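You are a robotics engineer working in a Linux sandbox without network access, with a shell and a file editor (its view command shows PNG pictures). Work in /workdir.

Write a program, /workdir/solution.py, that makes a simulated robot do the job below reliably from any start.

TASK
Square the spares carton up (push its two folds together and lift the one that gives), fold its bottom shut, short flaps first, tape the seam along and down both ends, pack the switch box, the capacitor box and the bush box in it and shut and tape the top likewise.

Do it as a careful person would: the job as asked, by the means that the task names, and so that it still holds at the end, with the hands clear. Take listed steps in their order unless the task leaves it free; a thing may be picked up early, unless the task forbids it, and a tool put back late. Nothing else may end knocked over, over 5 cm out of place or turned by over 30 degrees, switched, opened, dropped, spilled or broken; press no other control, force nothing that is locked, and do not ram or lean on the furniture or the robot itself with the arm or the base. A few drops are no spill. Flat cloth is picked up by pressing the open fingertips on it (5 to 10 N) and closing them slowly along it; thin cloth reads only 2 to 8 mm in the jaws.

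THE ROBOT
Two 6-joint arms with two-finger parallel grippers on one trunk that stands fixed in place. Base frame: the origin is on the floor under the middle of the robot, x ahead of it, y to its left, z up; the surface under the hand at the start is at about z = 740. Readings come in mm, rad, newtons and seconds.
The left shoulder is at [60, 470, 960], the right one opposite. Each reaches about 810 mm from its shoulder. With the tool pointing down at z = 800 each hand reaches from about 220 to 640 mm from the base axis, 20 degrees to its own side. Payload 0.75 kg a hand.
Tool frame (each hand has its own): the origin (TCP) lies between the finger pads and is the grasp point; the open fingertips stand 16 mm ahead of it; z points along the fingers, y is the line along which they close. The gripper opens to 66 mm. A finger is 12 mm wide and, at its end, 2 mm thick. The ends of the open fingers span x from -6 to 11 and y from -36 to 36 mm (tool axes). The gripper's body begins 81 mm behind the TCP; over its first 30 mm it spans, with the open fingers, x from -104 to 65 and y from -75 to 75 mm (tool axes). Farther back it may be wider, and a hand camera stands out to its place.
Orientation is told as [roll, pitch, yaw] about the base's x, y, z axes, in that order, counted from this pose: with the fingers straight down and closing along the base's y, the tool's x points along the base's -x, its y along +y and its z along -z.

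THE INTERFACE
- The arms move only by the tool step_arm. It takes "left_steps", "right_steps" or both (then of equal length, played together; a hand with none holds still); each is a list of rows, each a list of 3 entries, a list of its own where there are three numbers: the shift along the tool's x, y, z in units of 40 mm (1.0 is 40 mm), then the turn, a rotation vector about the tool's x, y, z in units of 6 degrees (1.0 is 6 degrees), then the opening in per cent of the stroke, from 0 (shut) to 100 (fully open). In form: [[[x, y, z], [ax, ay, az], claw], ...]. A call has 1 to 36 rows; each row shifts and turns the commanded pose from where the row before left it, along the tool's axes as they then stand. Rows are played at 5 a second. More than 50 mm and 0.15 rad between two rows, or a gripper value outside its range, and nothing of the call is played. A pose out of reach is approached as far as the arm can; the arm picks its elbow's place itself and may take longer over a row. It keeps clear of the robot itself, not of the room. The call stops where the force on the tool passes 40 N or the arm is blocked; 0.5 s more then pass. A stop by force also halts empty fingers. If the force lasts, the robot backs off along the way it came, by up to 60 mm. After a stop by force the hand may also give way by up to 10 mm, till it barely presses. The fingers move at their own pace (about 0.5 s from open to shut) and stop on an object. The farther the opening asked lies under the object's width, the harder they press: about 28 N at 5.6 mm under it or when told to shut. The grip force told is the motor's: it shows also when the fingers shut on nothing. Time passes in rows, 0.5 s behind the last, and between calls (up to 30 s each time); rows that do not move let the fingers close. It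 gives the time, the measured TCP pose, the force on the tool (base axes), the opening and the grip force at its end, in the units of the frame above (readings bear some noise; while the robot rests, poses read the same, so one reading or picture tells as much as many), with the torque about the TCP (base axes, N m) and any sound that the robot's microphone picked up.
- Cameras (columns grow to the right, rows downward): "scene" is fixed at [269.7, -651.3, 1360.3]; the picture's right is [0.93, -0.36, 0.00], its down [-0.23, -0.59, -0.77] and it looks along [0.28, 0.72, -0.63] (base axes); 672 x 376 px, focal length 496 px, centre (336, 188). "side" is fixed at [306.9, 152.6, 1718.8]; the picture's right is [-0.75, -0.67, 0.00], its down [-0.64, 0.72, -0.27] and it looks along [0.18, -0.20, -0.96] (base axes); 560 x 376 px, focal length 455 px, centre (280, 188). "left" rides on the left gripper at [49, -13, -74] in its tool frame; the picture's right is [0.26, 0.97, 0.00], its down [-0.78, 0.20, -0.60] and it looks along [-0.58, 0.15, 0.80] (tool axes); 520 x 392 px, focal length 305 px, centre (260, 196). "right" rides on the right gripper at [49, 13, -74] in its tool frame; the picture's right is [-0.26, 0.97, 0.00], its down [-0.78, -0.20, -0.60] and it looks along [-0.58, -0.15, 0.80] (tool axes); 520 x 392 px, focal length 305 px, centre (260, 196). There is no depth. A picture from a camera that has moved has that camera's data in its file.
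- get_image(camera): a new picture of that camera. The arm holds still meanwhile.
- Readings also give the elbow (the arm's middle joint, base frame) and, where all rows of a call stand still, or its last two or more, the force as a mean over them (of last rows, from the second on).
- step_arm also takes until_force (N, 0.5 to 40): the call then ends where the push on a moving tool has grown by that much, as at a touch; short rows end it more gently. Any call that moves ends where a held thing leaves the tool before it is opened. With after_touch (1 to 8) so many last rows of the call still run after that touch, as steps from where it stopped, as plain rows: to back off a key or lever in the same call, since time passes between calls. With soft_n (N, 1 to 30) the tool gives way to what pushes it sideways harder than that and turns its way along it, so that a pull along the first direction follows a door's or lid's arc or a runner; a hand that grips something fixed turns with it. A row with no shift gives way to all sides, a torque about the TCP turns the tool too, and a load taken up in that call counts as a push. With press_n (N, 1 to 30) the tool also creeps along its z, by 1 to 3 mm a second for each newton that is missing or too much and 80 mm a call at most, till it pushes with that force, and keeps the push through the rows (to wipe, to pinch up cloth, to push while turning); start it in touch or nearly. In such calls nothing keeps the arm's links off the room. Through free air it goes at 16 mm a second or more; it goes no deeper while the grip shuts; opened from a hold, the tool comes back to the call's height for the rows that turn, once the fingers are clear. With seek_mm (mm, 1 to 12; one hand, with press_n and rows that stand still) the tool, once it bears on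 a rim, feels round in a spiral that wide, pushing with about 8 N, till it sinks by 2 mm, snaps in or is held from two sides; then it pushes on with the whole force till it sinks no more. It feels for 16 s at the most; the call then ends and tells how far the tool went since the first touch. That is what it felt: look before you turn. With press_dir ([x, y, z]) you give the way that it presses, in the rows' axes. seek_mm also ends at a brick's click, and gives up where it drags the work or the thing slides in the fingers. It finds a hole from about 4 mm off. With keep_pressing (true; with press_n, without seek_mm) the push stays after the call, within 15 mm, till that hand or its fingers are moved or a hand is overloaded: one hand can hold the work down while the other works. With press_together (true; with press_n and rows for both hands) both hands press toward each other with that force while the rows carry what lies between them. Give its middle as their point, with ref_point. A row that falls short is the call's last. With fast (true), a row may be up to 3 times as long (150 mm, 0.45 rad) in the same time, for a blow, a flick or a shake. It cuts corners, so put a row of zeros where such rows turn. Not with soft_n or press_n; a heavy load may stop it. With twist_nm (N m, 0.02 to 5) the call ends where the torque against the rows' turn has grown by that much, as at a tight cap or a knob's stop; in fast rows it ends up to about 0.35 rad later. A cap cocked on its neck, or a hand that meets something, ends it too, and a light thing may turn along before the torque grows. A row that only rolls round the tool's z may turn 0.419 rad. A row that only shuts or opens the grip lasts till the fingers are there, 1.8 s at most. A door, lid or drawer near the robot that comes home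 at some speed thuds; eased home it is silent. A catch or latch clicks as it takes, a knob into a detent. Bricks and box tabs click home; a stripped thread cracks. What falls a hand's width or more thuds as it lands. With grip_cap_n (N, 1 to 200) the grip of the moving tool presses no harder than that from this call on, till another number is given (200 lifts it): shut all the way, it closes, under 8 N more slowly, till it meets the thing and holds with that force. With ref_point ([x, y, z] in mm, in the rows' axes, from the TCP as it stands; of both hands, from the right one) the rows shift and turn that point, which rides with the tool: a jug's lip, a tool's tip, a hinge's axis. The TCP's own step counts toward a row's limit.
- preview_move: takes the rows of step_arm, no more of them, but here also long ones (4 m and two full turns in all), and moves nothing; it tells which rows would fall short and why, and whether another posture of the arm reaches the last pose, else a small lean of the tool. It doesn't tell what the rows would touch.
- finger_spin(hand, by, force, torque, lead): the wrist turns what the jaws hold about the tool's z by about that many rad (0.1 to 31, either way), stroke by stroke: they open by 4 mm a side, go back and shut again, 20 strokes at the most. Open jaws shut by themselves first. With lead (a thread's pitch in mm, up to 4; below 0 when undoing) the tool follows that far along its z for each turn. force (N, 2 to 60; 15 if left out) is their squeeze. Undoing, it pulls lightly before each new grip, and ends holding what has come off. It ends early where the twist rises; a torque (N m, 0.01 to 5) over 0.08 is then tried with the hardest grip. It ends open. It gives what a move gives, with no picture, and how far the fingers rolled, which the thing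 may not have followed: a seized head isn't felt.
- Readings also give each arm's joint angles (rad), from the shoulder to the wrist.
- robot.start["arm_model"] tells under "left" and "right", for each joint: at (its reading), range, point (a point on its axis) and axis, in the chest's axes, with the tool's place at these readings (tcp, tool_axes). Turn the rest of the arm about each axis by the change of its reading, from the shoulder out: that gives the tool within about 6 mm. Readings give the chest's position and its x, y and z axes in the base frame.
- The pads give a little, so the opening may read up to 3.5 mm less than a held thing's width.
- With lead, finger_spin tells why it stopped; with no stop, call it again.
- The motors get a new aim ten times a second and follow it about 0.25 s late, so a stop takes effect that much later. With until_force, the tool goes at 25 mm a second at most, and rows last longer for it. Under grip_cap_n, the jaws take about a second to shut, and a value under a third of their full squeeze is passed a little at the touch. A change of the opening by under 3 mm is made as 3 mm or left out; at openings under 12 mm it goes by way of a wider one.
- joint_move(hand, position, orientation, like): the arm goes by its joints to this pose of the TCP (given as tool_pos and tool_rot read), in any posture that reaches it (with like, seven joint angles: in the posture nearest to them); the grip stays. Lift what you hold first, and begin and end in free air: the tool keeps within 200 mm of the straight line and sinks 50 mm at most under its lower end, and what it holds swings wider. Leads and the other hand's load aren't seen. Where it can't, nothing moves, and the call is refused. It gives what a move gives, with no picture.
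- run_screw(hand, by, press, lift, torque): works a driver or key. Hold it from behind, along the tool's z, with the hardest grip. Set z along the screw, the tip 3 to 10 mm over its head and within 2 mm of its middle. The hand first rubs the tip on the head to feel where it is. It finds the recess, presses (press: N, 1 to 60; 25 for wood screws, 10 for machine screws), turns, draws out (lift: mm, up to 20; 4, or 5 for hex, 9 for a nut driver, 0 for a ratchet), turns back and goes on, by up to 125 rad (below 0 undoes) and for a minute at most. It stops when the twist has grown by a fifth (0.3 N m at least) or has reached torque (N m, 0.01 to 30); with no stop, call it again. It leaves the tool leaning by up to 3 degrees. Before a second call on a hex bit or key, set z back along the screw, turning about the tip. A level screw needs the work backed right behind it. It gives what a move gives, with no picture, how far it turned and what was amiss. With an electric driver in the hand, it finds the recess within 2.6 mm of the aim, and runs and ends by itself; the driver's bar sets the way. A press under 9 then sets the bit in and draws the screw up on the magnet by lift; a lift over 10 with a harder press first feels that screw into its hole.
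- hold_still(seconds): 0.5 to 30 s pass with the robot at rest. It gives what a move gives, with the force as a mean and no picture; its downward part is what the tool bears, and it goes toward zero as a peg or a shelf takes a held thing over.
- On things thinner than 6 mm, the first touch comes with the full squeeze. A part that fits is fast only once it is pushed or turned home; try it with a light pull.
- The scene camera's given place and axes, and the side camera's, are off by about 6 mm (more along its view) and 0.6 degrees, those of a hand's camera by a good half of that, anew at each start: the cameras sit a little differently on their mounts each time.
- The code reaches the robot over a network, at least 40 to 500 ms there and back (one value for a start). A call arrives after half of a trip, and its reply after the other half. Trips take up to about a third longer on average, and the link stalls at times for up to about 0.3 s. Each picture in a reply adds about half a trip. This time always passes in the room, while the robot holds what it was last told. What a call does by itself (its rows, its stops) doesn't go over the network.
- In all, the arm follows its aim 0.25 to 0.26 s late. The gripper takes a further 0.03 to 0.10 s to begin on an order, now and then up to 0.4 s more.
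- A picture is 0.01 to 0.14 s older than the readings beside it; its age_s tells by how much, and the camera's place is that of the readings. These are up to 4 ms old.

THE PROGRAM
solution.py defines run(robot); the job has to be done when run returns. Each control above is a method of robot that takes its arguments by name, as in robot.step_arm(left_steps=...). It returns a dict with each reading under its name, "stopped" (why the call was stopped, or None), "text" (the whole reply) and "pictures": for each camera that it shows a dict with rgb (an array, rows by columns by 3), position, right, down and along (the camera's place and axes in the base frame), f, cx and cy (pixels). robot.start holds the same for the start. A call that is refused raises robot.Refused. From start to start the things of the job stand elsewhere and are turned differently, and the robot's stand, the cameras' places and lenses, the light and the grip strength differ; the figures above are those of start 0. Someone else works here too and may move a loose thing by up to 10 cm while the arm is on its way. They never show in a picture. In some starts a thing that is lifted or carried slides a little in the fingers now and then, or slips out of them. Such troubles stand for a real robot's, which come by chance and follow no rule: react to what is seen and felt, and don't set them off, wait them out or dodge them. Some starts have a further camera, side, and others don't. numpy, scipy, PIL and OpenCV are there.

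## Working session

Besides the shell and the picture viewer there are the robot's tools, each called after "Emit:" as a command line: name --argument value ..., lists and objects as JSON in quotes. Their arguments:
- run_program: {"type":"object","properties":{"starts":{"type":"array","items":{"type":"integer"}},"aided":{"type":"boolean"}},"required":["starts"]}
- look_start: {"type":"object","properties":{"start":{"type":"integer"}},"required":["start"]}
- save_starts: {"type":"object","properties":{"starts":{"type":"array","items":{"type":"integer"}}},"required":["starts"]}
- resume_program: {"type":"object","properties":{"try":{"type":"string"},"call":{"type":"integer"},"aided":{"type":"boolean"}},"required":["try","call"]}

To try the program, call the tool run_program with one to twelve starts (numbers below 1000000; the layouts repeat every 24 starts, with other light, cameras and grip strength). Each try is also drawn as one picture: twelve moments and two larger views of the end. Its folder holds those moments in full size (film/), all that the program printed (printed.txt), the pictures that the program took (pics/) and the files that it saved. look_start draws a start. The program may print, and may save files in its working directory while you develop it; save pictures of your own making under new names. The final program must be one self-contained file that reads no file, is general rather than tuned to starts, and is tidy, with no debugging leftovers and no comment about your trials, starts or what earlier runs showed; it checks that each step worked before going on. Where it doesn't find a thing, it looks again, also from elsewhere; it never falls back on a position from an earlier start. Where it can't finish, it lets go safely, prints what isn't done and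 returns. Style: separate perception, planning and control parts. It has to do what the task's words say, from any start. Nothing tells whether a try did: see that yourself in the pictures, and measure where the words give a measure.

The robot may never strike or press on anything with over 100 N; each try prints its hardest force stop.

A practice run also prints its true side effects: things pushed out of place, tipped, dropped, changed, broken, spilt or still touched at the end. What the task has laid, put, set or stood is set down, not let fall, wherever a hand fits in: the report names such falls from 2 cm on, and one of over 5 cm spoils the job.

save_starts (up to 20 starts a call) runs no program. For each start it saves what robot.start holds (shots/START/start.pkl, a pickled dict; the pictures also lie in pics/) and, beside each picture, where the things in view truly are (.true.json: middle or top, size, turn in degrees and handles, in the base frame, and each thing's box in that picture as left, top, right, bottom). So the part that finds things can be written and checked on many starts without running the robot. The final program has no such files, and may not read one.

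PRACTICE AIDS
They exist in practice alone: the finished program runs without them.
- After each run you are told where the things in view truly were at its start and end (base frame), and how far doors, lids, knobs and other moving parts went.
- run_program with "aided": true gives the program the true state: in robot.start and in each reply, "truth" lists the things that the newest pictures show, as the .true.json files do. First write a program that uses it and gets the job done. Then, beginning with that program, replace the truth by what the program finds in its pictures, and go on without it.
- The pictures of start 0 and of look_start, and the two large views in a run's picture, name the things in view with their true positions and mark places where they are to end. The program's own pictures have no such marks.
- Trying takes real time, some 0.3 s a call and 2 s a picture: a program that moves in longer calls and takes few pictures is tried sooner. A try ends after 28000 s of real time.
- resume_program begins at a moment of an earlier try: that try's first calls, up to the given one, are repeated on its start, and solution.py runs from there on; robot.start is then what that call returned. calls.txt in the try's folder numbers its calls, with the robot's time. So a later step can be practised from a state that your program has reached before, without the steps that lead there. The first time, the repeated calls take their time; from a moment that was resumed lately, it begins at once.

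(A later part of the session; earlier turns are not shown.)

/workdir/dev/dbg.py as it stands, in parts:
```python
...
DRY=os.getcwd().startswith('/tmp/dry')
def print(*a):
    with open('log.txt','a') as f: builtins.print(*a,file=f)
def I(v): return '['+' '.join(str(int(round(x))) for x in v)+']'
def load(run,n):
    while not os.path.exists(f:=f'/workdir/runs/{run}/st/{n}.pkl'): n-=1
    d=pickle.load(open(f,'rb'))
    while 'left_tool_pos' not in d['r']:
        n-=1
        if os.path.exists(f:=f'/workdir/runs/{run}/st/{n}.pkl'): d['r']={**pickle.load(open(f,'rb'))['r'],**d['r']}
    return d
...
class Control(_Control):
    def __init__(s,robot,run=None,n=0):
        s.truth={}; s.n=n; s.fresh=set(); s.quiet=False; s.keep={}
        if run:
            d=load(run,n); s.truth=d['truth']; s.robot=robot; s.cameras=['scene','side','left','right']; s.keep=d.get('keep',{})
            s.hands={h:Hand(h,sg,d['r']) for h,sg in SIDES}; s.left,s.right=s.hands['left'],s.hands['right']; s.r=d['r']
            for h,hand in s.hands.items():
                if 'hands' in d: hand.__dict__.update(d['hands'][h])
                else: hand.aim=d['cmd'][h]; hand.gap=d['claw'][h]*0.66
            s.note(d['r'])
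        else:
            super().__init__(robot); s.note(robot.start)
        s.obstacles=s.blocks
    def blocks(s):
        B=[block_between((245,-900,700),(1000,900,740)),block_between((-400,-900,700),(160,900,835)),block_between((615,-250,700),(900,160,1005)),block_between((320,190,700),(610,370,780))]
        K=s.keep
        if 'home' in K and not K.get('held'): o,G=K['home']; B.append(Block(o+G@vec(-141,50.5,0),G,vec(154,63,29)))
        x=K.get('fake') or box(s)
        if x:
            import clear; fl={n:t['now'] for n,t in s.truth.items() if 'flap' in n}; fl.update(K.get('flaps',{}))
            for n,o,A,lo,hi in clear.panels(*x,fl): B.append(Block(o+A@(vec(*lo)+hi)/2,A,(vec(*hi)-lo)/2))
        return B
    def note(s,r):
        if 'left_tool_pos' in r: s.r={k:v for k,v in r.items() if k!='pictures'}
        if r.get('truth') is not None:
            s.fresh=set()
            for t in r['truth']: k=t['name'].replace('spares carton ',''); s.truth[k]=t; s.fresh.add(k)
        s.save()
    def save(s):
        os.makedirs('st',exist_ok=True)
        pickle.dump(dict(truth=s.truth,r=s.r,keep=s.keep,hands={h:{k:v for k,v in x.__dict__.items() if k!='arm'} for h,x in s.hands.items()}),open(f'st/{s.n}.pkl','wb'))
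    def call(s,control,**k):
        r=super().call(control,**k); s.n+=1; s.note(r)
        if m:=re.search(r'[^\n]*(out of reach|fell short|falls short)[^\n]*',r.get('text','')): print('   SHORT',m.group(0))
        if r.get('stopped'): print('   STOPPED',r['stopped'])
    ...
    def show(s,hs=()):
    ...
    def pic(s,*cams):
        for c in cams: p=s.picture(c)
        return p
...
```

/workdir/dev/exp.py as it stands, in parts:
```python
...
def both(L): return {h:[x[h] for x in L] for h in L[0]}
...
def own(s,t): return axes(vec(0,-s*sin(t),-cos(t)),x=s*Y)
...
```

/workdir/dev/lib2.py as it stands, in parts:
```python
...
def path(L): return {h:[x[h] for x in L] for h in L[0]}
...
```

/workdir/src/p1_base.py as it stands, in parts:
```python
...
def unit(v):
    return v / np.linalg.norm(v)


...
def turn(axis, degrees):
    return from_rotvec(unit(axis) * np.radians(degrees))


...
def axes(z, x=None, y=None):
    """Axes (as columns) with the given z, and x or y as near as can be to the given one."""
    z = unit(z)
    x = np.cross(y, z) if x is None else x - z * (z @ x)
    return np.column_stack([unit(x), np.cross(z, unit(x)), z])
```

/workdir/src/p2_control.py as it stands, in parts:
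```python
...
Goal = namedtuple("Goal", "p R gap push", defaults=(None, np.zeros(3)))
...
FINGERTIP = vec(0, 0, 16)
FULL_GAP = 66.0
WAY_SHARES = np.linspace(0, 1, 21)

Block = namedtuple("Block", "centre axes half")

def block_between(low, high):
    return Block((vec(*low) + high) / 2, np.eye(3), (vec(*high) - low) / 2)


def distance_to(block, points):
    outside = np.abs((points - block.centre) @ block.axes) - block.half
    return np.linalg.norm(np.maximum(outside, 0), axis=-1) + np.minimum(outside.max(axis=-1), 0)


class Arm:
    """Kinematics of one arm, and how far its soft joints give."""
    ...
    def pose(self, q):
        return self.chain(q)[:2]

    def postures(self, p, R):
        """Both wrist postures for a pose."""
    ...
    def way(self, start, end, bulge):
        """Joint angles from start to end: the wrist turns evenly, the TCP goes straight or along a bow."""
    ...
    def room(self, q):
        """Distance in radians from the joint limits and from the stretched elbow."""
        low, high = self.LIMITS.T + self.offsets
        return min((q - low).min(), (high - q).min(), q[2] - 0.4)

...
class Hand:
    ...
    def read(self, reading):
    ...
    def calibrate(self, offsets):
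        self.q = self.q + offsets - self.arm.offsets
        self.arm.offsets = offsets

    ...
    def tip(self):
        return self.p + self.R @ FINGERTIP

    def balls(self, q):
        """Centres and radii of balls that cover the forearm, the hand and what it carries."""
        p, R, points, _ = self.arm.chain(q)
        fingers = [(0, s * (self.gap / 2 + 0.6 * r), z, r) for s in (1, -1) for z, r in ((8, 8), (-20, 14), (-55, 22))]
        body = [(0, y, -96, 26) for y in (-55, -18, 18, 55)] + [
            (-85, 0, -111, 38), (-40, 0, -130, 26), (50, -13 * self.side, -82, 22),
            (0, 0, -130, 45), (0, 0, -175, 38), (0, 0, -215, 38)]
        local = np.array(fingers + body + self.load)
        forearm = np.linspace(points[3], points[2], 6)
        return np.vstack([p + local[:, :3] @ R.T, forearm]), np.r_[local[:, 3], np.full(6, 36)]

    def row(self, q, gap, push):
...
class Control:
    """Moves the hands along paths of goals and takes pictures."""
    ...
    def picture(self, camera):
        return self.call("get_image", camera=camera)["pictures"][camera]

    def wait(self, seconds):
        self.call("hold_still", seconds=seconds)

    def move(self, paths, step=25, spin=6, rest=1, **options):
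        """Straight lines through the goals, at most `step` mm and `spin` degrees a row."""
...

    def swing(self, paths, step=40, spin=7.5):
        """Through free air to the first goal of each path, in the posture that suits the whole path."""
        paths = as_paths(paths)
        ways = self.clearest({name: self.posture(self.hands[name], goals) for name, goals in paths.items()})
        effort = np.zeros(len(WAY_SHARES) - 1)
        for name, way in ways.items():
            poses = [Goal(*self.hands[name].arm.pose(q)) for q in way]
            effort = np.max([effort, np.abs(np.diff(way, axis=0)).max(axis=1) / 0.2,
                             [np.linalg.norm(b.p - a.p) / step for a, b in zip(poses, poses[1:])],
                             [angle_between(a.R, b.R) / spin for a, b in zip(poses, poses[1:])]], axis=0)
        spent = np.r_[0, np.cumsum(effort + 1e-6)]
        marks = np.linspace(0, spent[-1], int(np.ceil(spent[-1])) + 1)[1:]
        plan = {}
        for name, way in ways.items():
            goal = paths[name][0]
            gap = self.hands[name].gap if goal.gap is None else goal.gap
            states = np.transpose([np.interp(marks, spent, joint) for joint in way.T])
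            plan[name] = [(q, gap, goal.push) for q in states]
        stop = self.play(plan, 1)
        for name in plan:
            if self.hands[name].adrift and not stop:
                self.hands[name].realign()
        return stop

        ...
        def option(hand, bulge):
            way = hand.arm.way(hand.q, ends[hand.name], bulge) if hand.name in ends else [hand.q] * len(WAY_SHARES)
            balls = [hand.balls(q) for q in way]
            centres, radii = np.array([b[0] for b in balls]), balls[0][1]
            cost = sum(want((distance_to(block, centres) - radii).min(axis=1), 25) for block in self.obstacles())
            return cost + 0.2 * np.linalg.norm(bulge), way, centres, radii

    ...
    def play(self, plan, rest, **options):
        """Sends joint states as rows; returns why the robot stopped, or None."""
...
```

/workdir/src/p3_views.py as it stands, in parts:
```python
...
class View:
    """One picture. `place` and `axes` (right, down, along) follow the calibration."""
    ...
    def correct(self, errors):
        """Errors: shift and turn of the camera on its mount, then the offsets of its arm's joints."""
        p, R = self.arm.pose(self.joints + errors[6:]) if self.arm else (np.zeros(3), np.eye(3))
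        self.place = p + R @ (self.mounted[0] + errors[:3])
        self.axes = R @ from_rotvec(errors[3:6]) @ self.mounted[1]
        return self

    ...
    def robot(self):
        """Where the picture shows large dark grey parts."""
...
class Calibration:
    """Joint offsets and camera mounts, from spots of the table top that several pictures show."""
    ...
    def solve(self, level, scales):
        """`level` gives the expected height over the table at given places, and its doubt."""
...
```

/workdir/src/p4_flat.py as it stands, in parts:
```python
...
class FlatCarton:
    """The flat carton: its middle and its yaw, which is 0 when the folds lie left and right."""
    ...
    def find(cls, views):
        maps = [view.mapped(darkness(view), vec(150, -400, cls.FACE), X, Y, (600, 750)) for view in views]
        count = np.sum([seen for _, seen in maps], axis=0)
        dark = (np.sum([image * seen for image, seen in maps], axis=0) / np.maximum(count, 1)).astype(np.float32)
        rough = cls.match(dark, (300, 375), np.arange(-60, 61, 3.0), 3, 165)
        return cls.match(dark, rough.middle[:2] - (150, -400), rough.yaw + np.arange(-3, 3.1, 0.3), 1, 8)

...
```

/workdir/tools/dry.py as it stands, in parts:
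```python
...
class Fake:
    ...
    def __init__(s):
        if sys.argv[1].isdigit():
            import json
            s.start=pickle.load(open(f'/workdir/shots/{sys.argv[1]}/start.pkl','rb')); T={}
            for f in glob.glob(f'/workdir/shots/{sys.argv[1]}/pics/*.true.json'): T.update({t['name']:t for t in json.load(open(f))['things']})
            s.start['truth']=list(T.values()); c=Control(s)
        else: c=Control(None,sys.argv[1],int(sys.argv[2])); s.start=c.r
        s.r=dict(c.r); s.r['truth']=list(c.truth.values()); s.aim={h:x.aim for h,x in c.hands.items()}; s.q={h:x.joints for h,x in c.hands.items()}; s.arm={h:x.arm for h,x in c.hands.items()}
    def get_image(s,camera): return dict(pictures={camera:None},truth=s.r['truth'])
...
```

```bash
cd /workdir; cat > src/p7_eyes.py <<'E'
class Eyes:
    """Takes pictures from suitable places and keeps the calibration."""

    SURVEY = [(0.60, 0.71, 0.85, 0.70, 1.77, 0.62), (0.26, 0.34, 2.01, 1.62, 0.77, 1.71),
              (0.26, -0.04, 2.34, 1.09, 1.19, -0.36), (1.49, 0.11, 2.09, -0.96, 1.25, -0.25),
              (1.33, 0.10, 2.39, -2.22, 0.59, -1.78), (0.64, 0.72, 0.79, -0.06, 1.46, -2.56),
              (0.60, 0.74, 0.97, 0.12, 1.49, -1.69)]

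    def __init__(self, control, pictures):
        self.control, self.calibration = control, None
        self.fixed = {name: vec(*picture["position"]) for name, picture in pictures.items() if name not in control.hands}

    def view(self, camera):
        view = View(camera, self.control.picture(camera), self.control.hands.get(camera))
        return view.correct(self.calibration.errors(camera)) if self.calibration else view

    def views(self, hands=("left", "right")):
        return [self.view(camera) for camera in (*self.fixed, *hands)]

    def viewpoint(self, hand, target, choice=0):
        """A pose from which the hand sees the target, with its arm little in the fixed cameras' way."""
        spots = target + [(x, y, 0) for x in (-90, 0, 90) for y in (-130, 0, 130)]
        options = []
        for bearing in (0, 30, 55, -25):
            for lean, distance in ((0, 330), (15, 380), (28, 430)):
                R = turn(Z, hand.side * bearing) @ leaning(hand.side, lean)
                p = target - R @ (CAMERA_PLACE * (1, hand.side, 1) + distance * CAMERA_AIM * (1, hand.side, 1))
                q = hand.arm.postures(p, R)[0]
                centres, radii = hand.balls(q)
                if hand.arm.room(q) < 0.1 or min((distance_to(block, centres) - radii).min()
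                                                 for block in self.control.obstacles()) < 20:
                    continue
                cost = 0.001 * abs(bearing - 20) + 0.004 * lean
                for name, place in self.fixed.items():
                    rays = (spots - place) / np.linalg.norm(spots - place, axis=1)[:, None]
                    apart = np.linalg.norm(np.cross(rays[:, None], centres - place), axis=2) - radii
                    cost += (1 if name == "scene" else 0.4) * (apart.min(axis=1) < 15).mean()
                options.append((cost, Goal(p, R, FULL_GAP)))
        options.sort(key=lambda option: option[0])
        return options[min(choice, len(options) - 1)][1]

    def look_at(self, target, choice=0):
        self.control.swing({name: self.viewpoint(hand, target, choice) for name, hand in self.control.hands.items()})
        return self.views()

    def survey(self):
        """Calibrates arms and cameras on the table top, and finds the flat carton on it."""
        views = []
        for joints in self.SURVEY:
            self.control.swing({name: Goal(*hand.arm.pose(vec(*joints)), FULL_GAP)
                                for name, hand in self.control.hands.items()}, rest=3)
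            views += [self.view(name) for name in self.control.hands]
        views += self.look_at(vec(430, -40, TABLE))
        calibration = Calibration(views)
        calibration.solve(any_level, (20, 8, 3, 1.5, 1, 0.7))
        miss = calibration.solve(FlatCarton.find(views).level, (1.5, 1, 0.7, 0.7))
        self.calibration = calibration
        for name, hand in self.control.hands.items():
            hand.calibrate(calibration.errors(name)[6:])
        return views, miss
E
python3 - <<'E'
s=open('/workdir/src/p2_control.py').read()
s=s.replace("def swing(self, paths, step=40, spin=7.5):","def swing(self, paths, step=40, spin=7.5, rest=1):").replace("stop = self.play(plan, 1)","stop = self.play(plan, rest)")
s=s.replace('''        forearm = np.linspace(points[3], points[2], 6)
        return np.vstack([p + local[:, :3] @ R.T, forearm]), np.r_[local[:, 3], np.full(6, 36)]
''','''        links = np.vstack([np.linspace(points[3], points[2], 6), np.linspace(points[2], points[1], 5)[1:3]])
        return np.vstack([p + local[:, :3] @ R.T, links]), np.r_[local[:, 3], np.full(8, 36)]
''').replace("cover the forearm, the hand","cover the arm, the hand")
s=s.replace('''FULL_GAP = 66.0
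''','''FULL_GAP = 66.0
CAMERA_PLACE, CAMERA_AIM = vec(49, -13, -74), vec(-0.44, 0.10, 0.89)
''')
s=s.replace('''def block_between(''','''def at_tip(p, R, gap=None, push=np.zeros(3)):
    return Goal(p - R @ FINGERTIP, R, gap, push)


def leaning(side, lean):
    """Fingers down and side by side along x, the hand leaning to its own side with its camera outward."""
    return axes(vec(0, -side * sin(lean), -cos(lean)), x=side * Y)


def block_between(''',1)
open('/workdir/src/p2_control.py','w').write(s)
s=open('/workdir/dev/dbg.py').read()
s=s.replace("if k!='arm'} for h,x","if k!='arm'}|{'offsets':x.arm.offsets} for h,x")
s=s.replace("hand.__dict__.update(d['hands'][h])","hand.__dict__.update(d['hands'][h]); hand.arm.offsets=d['hands'][h].get('offsets',np.zeros(6))")
s=s.replace("for t in r['truth']: k=t['name'].replace('spares carton ',''); s.truth[k]=t; s.fresh.add(k)","""for t in r['truth']:
                k=t['name'].replace('spares carton ',''); t=dict(t); s.truth[k]=t; s.fresh.add(k)
                if 'gauge' in s.keep:
                    A,d,a=s.keep['gauge']
                    for f in ('centre','pivot','top'):
                        if f in t: t[f]=A@t[f]+d
                    if 'handles' in t: t['handles']=[A@x+d for x in t['handles']]
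                    if 'yaw' in t: t['yaw']+=a""")
s+='''
class Cal:
    def __init__(s,E): s.E=E
    def errors(s,n): return s.E[n]
def true_flat(b):
    t=b.truth['spares carton']; c=vec(*t['centre'])+turn(Z,t['yaw'])@vec(75,0,0); return FlatCarton(c[0],c[1],t['yaw']+90)
def begin(robot,run=None,n=0):
    b=Control(robot,run,n)
    if run:
        e=Eyes(b,b.keep['fixed']); e.calibration=Cal(b.keep['cal']); return b,e
    b.keep['fixed']={k:dict(position=v['position']) for k,v in robot.start['pictures'].items()}; e=Eyes(b,b.keep['fixed'])
    if DRY:
        e.view=lambda c:b.picture(c)
        for j in e.SURVEY: b.swing({n:Goal(*h.arm.pose(vec(*j)),66) for n,h in b.hands.items()},rest=3); b.pic('left','right')
        e.look_at(vec(430,-40,740)); return b,e
    t0=time.time(); V,miss=e.survey(); f=FlatCarton.find(V); b.pic('side'); t=true_flat(b); a=f.yaw-t.yaw; A=turn(Z,a)
    b.keep['cal']={n:e.calibration.errors(n) for n in e.calibration.slices}; b.keep['gauge']=(A,f.middle-A@t.middle,a); b.pic('side')
    print('CAL miss',round(miss,2),'pairs',len(e.calibration.pairs),'like',round(f.likeness,2),'gauge',f.middle-t.middle,round(a,1),'single',[(v.camera,I((g:=FlatCarton.find([v])).middle[:2]-f.middle[:2]),round(g.likeness,2)) for v in V[-4:]])
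    for n,x in b.keep['cal'].items(): print('   ',n,I(x*np.r_[1,1,1,[1000]*9][:len(x)]))
    dump(b,'survey',V); return b,e
def dump(b,label,V):
    if DRY: return
    os.makedirs('obs',exist_ok=True)
    pickle.dump(dict(views=[{k:x for k,x in v.__dict__.items() if k not in('arm','robot')}|{'side':v.arm and -v.arm.sense} for v in V],truth={k:b.truth[k] for k in b.fresh},alltruth=b.truth,keep=b.keep,hands={n:(h.p,h.R,h.opening) for n,h in b.hands.items()}),open(f'obs/{b.n:03d}_{label}.pkl','wb'))
def undump(f):
    d=pickle.load(open(f,'rb')); V=[]
    for x in d['views']: v=View.__new__(View); v.__dict__.update(x); v.arm=x['side'] and Arm(x['side']); V.append(v)
    d['views']=V; return d
'''
open('/workdir/dev/dbg.py','w').write(s)
s=open('/workdir/tools/dry.py').read()
s=s.replace("q=q1\n","q=q1\n").replace("s.q={h:x.joints for","s.q={h:x.read_joints for")
s=s.replace("s.start['truth']=list(T.values())","s.start['truth']=list(T.values())")
open('/workdir/tools/dry.py','w').write(s)
E
cat > solution.py <<'E'
import sys; sys.path.insert(0,'/workdir/dev')
from exp import *
def blade(s,t): return axes(vec(0,-s*sin(t),-cos(t)),x=-X)
def run(robot):
    b,e=begin(robot); f=true_flat(b); key=int(round(b.truth['spares carton']['centre'][1]-(b.keep['gauge'][0]@vec(0,0,0))[1]*0))
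    m1=vec(430,-30,740)
    def on(k,z,F=0):
        A=turn(Z,f.yaw*(1-k)); m=f.middle+(m1-f.middle)*k
        return {n:tip(m+A@vec(0,s*125,z),A@own(s,4),66,-F*Z) for n,s in SIDES}
    b.keep['check']=False
    b.swing(both([on(0,70),on(0,12),on(1,12)])); b.move(on(0,35)); dump(b,'flatnear',e.views()); b.pic('side'); f=true_flat(b)
    b.move([on(0,35),on(0,12,9)][1],6,rest=2); b.move(both([on(k,12,9) for k in np.linspace(0,1,5)]),10); b.move(on(1,60))
    dump(b,'flatmoved',e.views()); b.pic('side'); f=true_flat(b); print('FLAT',f.middle,f.yaw); x,y=f.middle[:2]
    def two(yl,pr,F,tl,tr,zl=743,lb=True,rb=False,down=2):
        pl=vec(x,yl,zl); pr=vec(x,*pr); u=unit(pl-pr)*F
        return dict(left=tip(pl,blade(1,tl) if lb else own(1,tl),0 if lb else 66,-u*(1,1,0)-down*Z),right=tip(pr,blade(-1,tr) if rb else own(-1,tr),0 if rb else 66,u))
    var=VAR
    lb,rb,sweep=var; o=lambda r,lb:0 if lb else 5
    kw=dict(lb=lb,rb=rb); dl=2 if lb else 5; dr=2 if rb else 5
    b.swing(both([two(y+200,(y-200,800),0,12,8,800,down=0,**kw),two(y+130,(y-240,820),0,45 if lb else 35,0,**kw)]))
    b.move(two(y+198,(y-200,742),0,12,8,742,down=0,**kw),10); b.pic('side')
    b.move(two(y+185+dl,(y-185-dr,741),9,12,8,**kw),4,rest=2); yl=y+150
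    def P(F,tl,tr): return two(yl+dl,(yl-362-dr,818),F,tl,tr,**kw)
    b.move(P(10,*sweep[0]),8,3); b.pic('side')
    for F,tl,tr in [(F,*sweep[0]) for F in (15,19,23)]+[(23,*t) for t in sweep[1:]]:
        print('TRY',lb,rb,F,tl,tr); b.move(P(F,tl,tr),6,3,rest=3)
        if np.linalg.norm(b.left.tip-b.right.tip)<364: break
    else: b.pic('scene'); b.move(P(0,20,8)); return
    b.pic('scene')
    def arc(a,F=3):
        l=np.interp(a,(30,100),(yl,20)); return two(l+dl,(l-220-dr-144*cos(a),731+144*sin(a)),F,np.interp(a,(40,100),(35,50 if lb else 36)),np.interp(a,(30,90),(5,-12))+20*rb,**kw)
    for A in ((45,60),(75,),(90,),(100,)) if lb else ((45,60),(75,),(85,)): b.move(both([arc(a) for a in A]),12,4)
    b.wait(3); b.pic('scene'); l=np.interp(100 if lb else 85,(30,100),(yl,20))
    b.move({'right':[tip(vec(x,l-226-144*cos(a),731+144*sin(a)),own(-1,0) if not rb else blade(-1,15)) for a in (80,60,45)]+[tip(vec(x,l-335,910),own(-1,0) if not rb else blade(-1,15))]},15)
    def top(a,Fh,Fv,up=0): return tip(vec(x,l-195-144*cos(a),747+144*sin(a)+up),own(-1,2),66,vec(0,Fh,-Fv))
    if not lb:
        b.move({'left':tip(vec(x,l+40,830),own(1,35))}); b.swing({'left':tip(vec(x,l+30,800),blade(1,50),0)}); b.move({'left':tip(vec(x,l+2,743),blade(1,50),0,-2*Z)},10)
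    b.pic('side'); a0=b.truth['left wall']['now']; b.swing({'right':top(a0,0,0,30)}); b.move({'right':top(a0,2,4)},6)
    b.move({'right':[top(a0+8,5,6),top(80,6,8)]},8); b.move({'right':[top(90,6,10),top(100,5,13)]},8); b.move({'right':top(102,4,18)},rest=2); b.pic('scene')
    b.move({'left':[tip(vec(x,l+50,775),blade(1,50)),tip(vec(x,l+150,860),blade(1,35))]})
    b.move({'right':[top(110,3,18),top(120,2,17)]},8); b.move({'right':[top(130,1,16),top(136,1,16)]},8); b.wait(2); b.pic('scene')
    b.move({'right':[top(120,0,4),top(100,0,2),top(90,0,0),top(90,0,0,40)]},10)
    dump(b,'lying',e.look_at(vec(x,l-110,815))); b.show()
_run=run
def run(robot):
    global VAR
    t=[t for t in robot.start['truth'] if t['name']=='spares carton'][0]; k=round(t['yaw']+90)
    common=[(35,0),(25,0),(15,0),(15,-15),(30,-15),(42,-15),(42,10),(42,25),(30,25),(15,25)]
    VAR={9:(True,False,[(25,8)]+common),1:(True,False,[(38,0)]+common),19:(False,False,[(35,0)]+common[1:]),-23:(True,True,[(25,25),(35,25),(35,35),(25,35),(15,25),(15,10),(35,10)]),12:(True,False,[(35,22)]+common[::-1]),-18:(True,False,[(15,0)]+common)}[k]
    _run(robot)
E
for s in 1 6 5 19 11 7; do python3 tools/dry.py $s 0 2>&1 | tail -8 | cut -c1-330; echo; done
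```

```text
                               ~~~~~~~~~~~~^^^
  File "/workdir/solution.py", line 50, in run
    _run(robot)
    ~~~~^^^^^^^
  File "/workdir/solution.py", line 5, in run
    b,e=begin(robot); f=true_flat(b); key=int(round(b.truth['spares carton']['centre'][1]-(b.keep['gauge'][0]@vec(0,0,0))[1]*0))
                                                                                           ~~~~~~^^^^^^^^^
KeyError: 'gauge'

                               ~~~~~~~~~~~~^^^
  File "/workdir/solution.py", line 50, in run
    _run(robot)
    ~~~~^^^^^^^
  File "/workdir/solution.py", line 5, in run
    b,e=begin(robot); f=true_flat(b); key=int(round(b.truth['spares carton']['centre'][1]-(b.keep['gauge'][0]@vec(0,0,0))[1]*0))
                                                                                           ~~~~~~^^^^^^^^^
KeyError: 'gauge'

                               ~~~~~~~~~~~~^^^
  File "/workdir/solution.py", line 50, in run
    _run(robot)
    ~~~~^^^^^^^
  File "/workdir/solution.py", line 5, in run
    b,e=begin(robot); f=true_flat(b); key=int(round(b.truth['spares carton']['centre'][1]-(b.keep['gauge'][0]@vec(0,0,0))[1]*0))
                                                                                           ~~~~~~^^^^^^^^^
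KeyError: 'gauge'

                               ~~~~~~~~~~~~^^^
  File "/workdir/solution.py", line 50, in run
    _run(robot)
    ~~~~^^^^^^^
  File "/workdir/solution.py", line 5, in run
    b,e=begin(robot); f=true_flat(b); key=int(round(b.truth['spares carton']['centre'][1]-(b.keep['gauge'][0]@vec(0,0,0))[1]*0))
                                                                                           ~~~~~~^^^^^^^^^
KeyError: 'gauge'

                               ~~~~~~~~~~~~^^^
  File "/workdir/solution.py", line 50, in run
    _run(robot)
    ~~~~^^^^^^^
  File "/workdir/solution.py", line 5, in run
    b,e=begin(robot); f=true_flat(b); key=int(round(b.truth['spares carton']['centre'][1]-(b.keep['gauge'][0]@vec(0,0,0))[1]*0))
                                                                                           ~~~~~~^^^^^^^^^
KeyError: 'gauge'

                               ~~~~~~~~~~~~^^^
  File "/workdir/solution.py", line 50, in run
    _run(robot)
    ~~~~^^^^^^^
  File "/workdir/solution.py", line 5, in run
    b,e=begin(robot); f=true_flat(b); key=int(round(b.truth['spares carton']['centre'][1]-(b.keep['gauge'][0]@vec(0,0,0))[1]*0))
                                                                                           ~~~~~~^^^^^^^^^
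KeyError: 'gauge'
```

```bash
cd /workdir; python3 - <<'E'
s=open('solution.py').read()
s=s.replace("; key=int(round(b.truth['spares carton']['centre'][1]-(b.keep['gauge'][0]@vec(0,0,0))[1]*0))","")
s=s.replace("f=true_flat(b); print('FLAT'","f=FlatCarton(430,-30,0) if DRY else true_flat(b); print('FLAT'")
s=s.replace("if np.linalg.norm(b.left.tip-b.right.tip)<364: break","if np.linalg.norm(b.left.tip-b.right.tip)<364 or (DRY and (tl,tr)==sweep[-1]): break")
s=s.replace("a0=b.truth['left wall']['now']","a0=55 if DRY else [b.truth[k]['now'] for k in ('left wall','right wall') if k in b.fresh][0]")
open('solution.py','w').write(s)
s=open('dev/dbg.py').read()
s=s.replace("        if x:\n            import clear","        if x and not K.get('flat'):\n            import clear").replace("    b.keep['fixed']={k","    b.keep['flat']=True; b.keep['check']=False; b.keep['fixed']={k")
open('dev/dbg.py','w').write(s)
E
for s in 1 6 5 19 11 7; do python3 tools/dry.py $s 0 2>&1 | sed 's/#[0-9]* //g' | grep . | tail -12 | cut -c1-200; echo; done
```

```text
Q 50 l.rail|tray:-5
Q 51 l.rail|tray:1
Q 52 l.rail|tray:10
Q 53 l.rail|table:8
Q 56 l.rail|table:8
Q 58 l.rail|table:8
Q 59 l.rail|table:8
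Q 60 l.rail|table:8
Q 61 l.rail|table:8
Q 62 l.rail|table:8
Q 64 l.rail|tray:5
took 98

Q 50 l.rail|tray:-6
Q 51 l.rail|tray:1
Q 52 l.rail|tray:10
Q 53 l.rail|table:8
Q 56 l.rail|table:8
Q 58 l.rail|table:8
Q 59 l.rail|table:8
Q 60 l.rail|table:8
Q 61 l.rail|table:8
Q 62 l.rail|table:8
Q 64 l.rail|tray:5
took 99

Q 46 l.cam|tray:-3
Q 48 l.cam|tray:-4
Q 50 l.cam|tray:-4
Q 58 l.rail|tray:5 l.rail|table:8
Q 60 l.rail|table:8
Q 61 l.rail|table:8
Q 62 l.rail|table:8
Q 63 l.rail|table:8
Q 64 l.rail|table:8
Q 66 l.rail|tray:-4
took 103

Q 50 l.rail|tray:-5
Q 51 l.rail|tray:1
Q 52 l.rail|tray:10
Q 53 l.rail|table:8
Q 56 l.rail|table:8
Q 58 l.rail|table:8
Q 59 l.rail|table:8
Q 60 l.rail|table:8
Q 61 l.rail|table:8
Q 62 l.rail|table:8
Q 64 l.rail|tray:5
took 102

Q 50 l.rail|tray:-6
Q 51 l.rail|tray:1
Q 52 l.rail|tray:10
Q 53 l.rail|table:8
Q 56 l.rail|table:8
Q 58 l.rail|table:8
Q 59 l.rail|table:8
Q 60 l.rail|table:8
Q 61 l.rail|table:8
Q 62 l.rail|table:8
Q 64 l.rail|tray:5
took 99

Q 50 l.rail|tray:-5
Q 51 l.rail|tray:1
Q 52 l.rail|tray:10
Q 53 l.rail|table:8
Q 56 l.rail|table:8
Q 58 l.rail|table:8
Q 59 l.rail|table:8
Q 60 l.rail|table:8
Q 61 l.rail|table:8
Q 62 l.rail|table:8
Q 64 l.rail|tray:5
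took 101
```

```bash
cd /workdir; sed -i 's/yl=y+150/yl=y+110/; s/(yl-362-dr,818)/(yl-360-dr,830)/; s/(42,/(40,/g; s/vec(x,l+150,860)/vec(x,l+110,860)/; s/vec(x,l+50,775)/vec(x,l+35,780)/' solution.py; sed -i 's/    b.move(P(10,\*sweep\[0\]),8,3); b.pic/    b.move(both([two(y+175+dl,(y-187-dr,815),10,15,8,**kw),P(10,*sweep[0])]),8,3); b.pic/' solution.py; python3 tools/dry.py 1 0 2>&1 | sed 's/#[0-9]* //g' | grep . | grep -v 'table:8' | cut -c1-200
```

```text
Q 50 l.rail|tray:10
took 100
```

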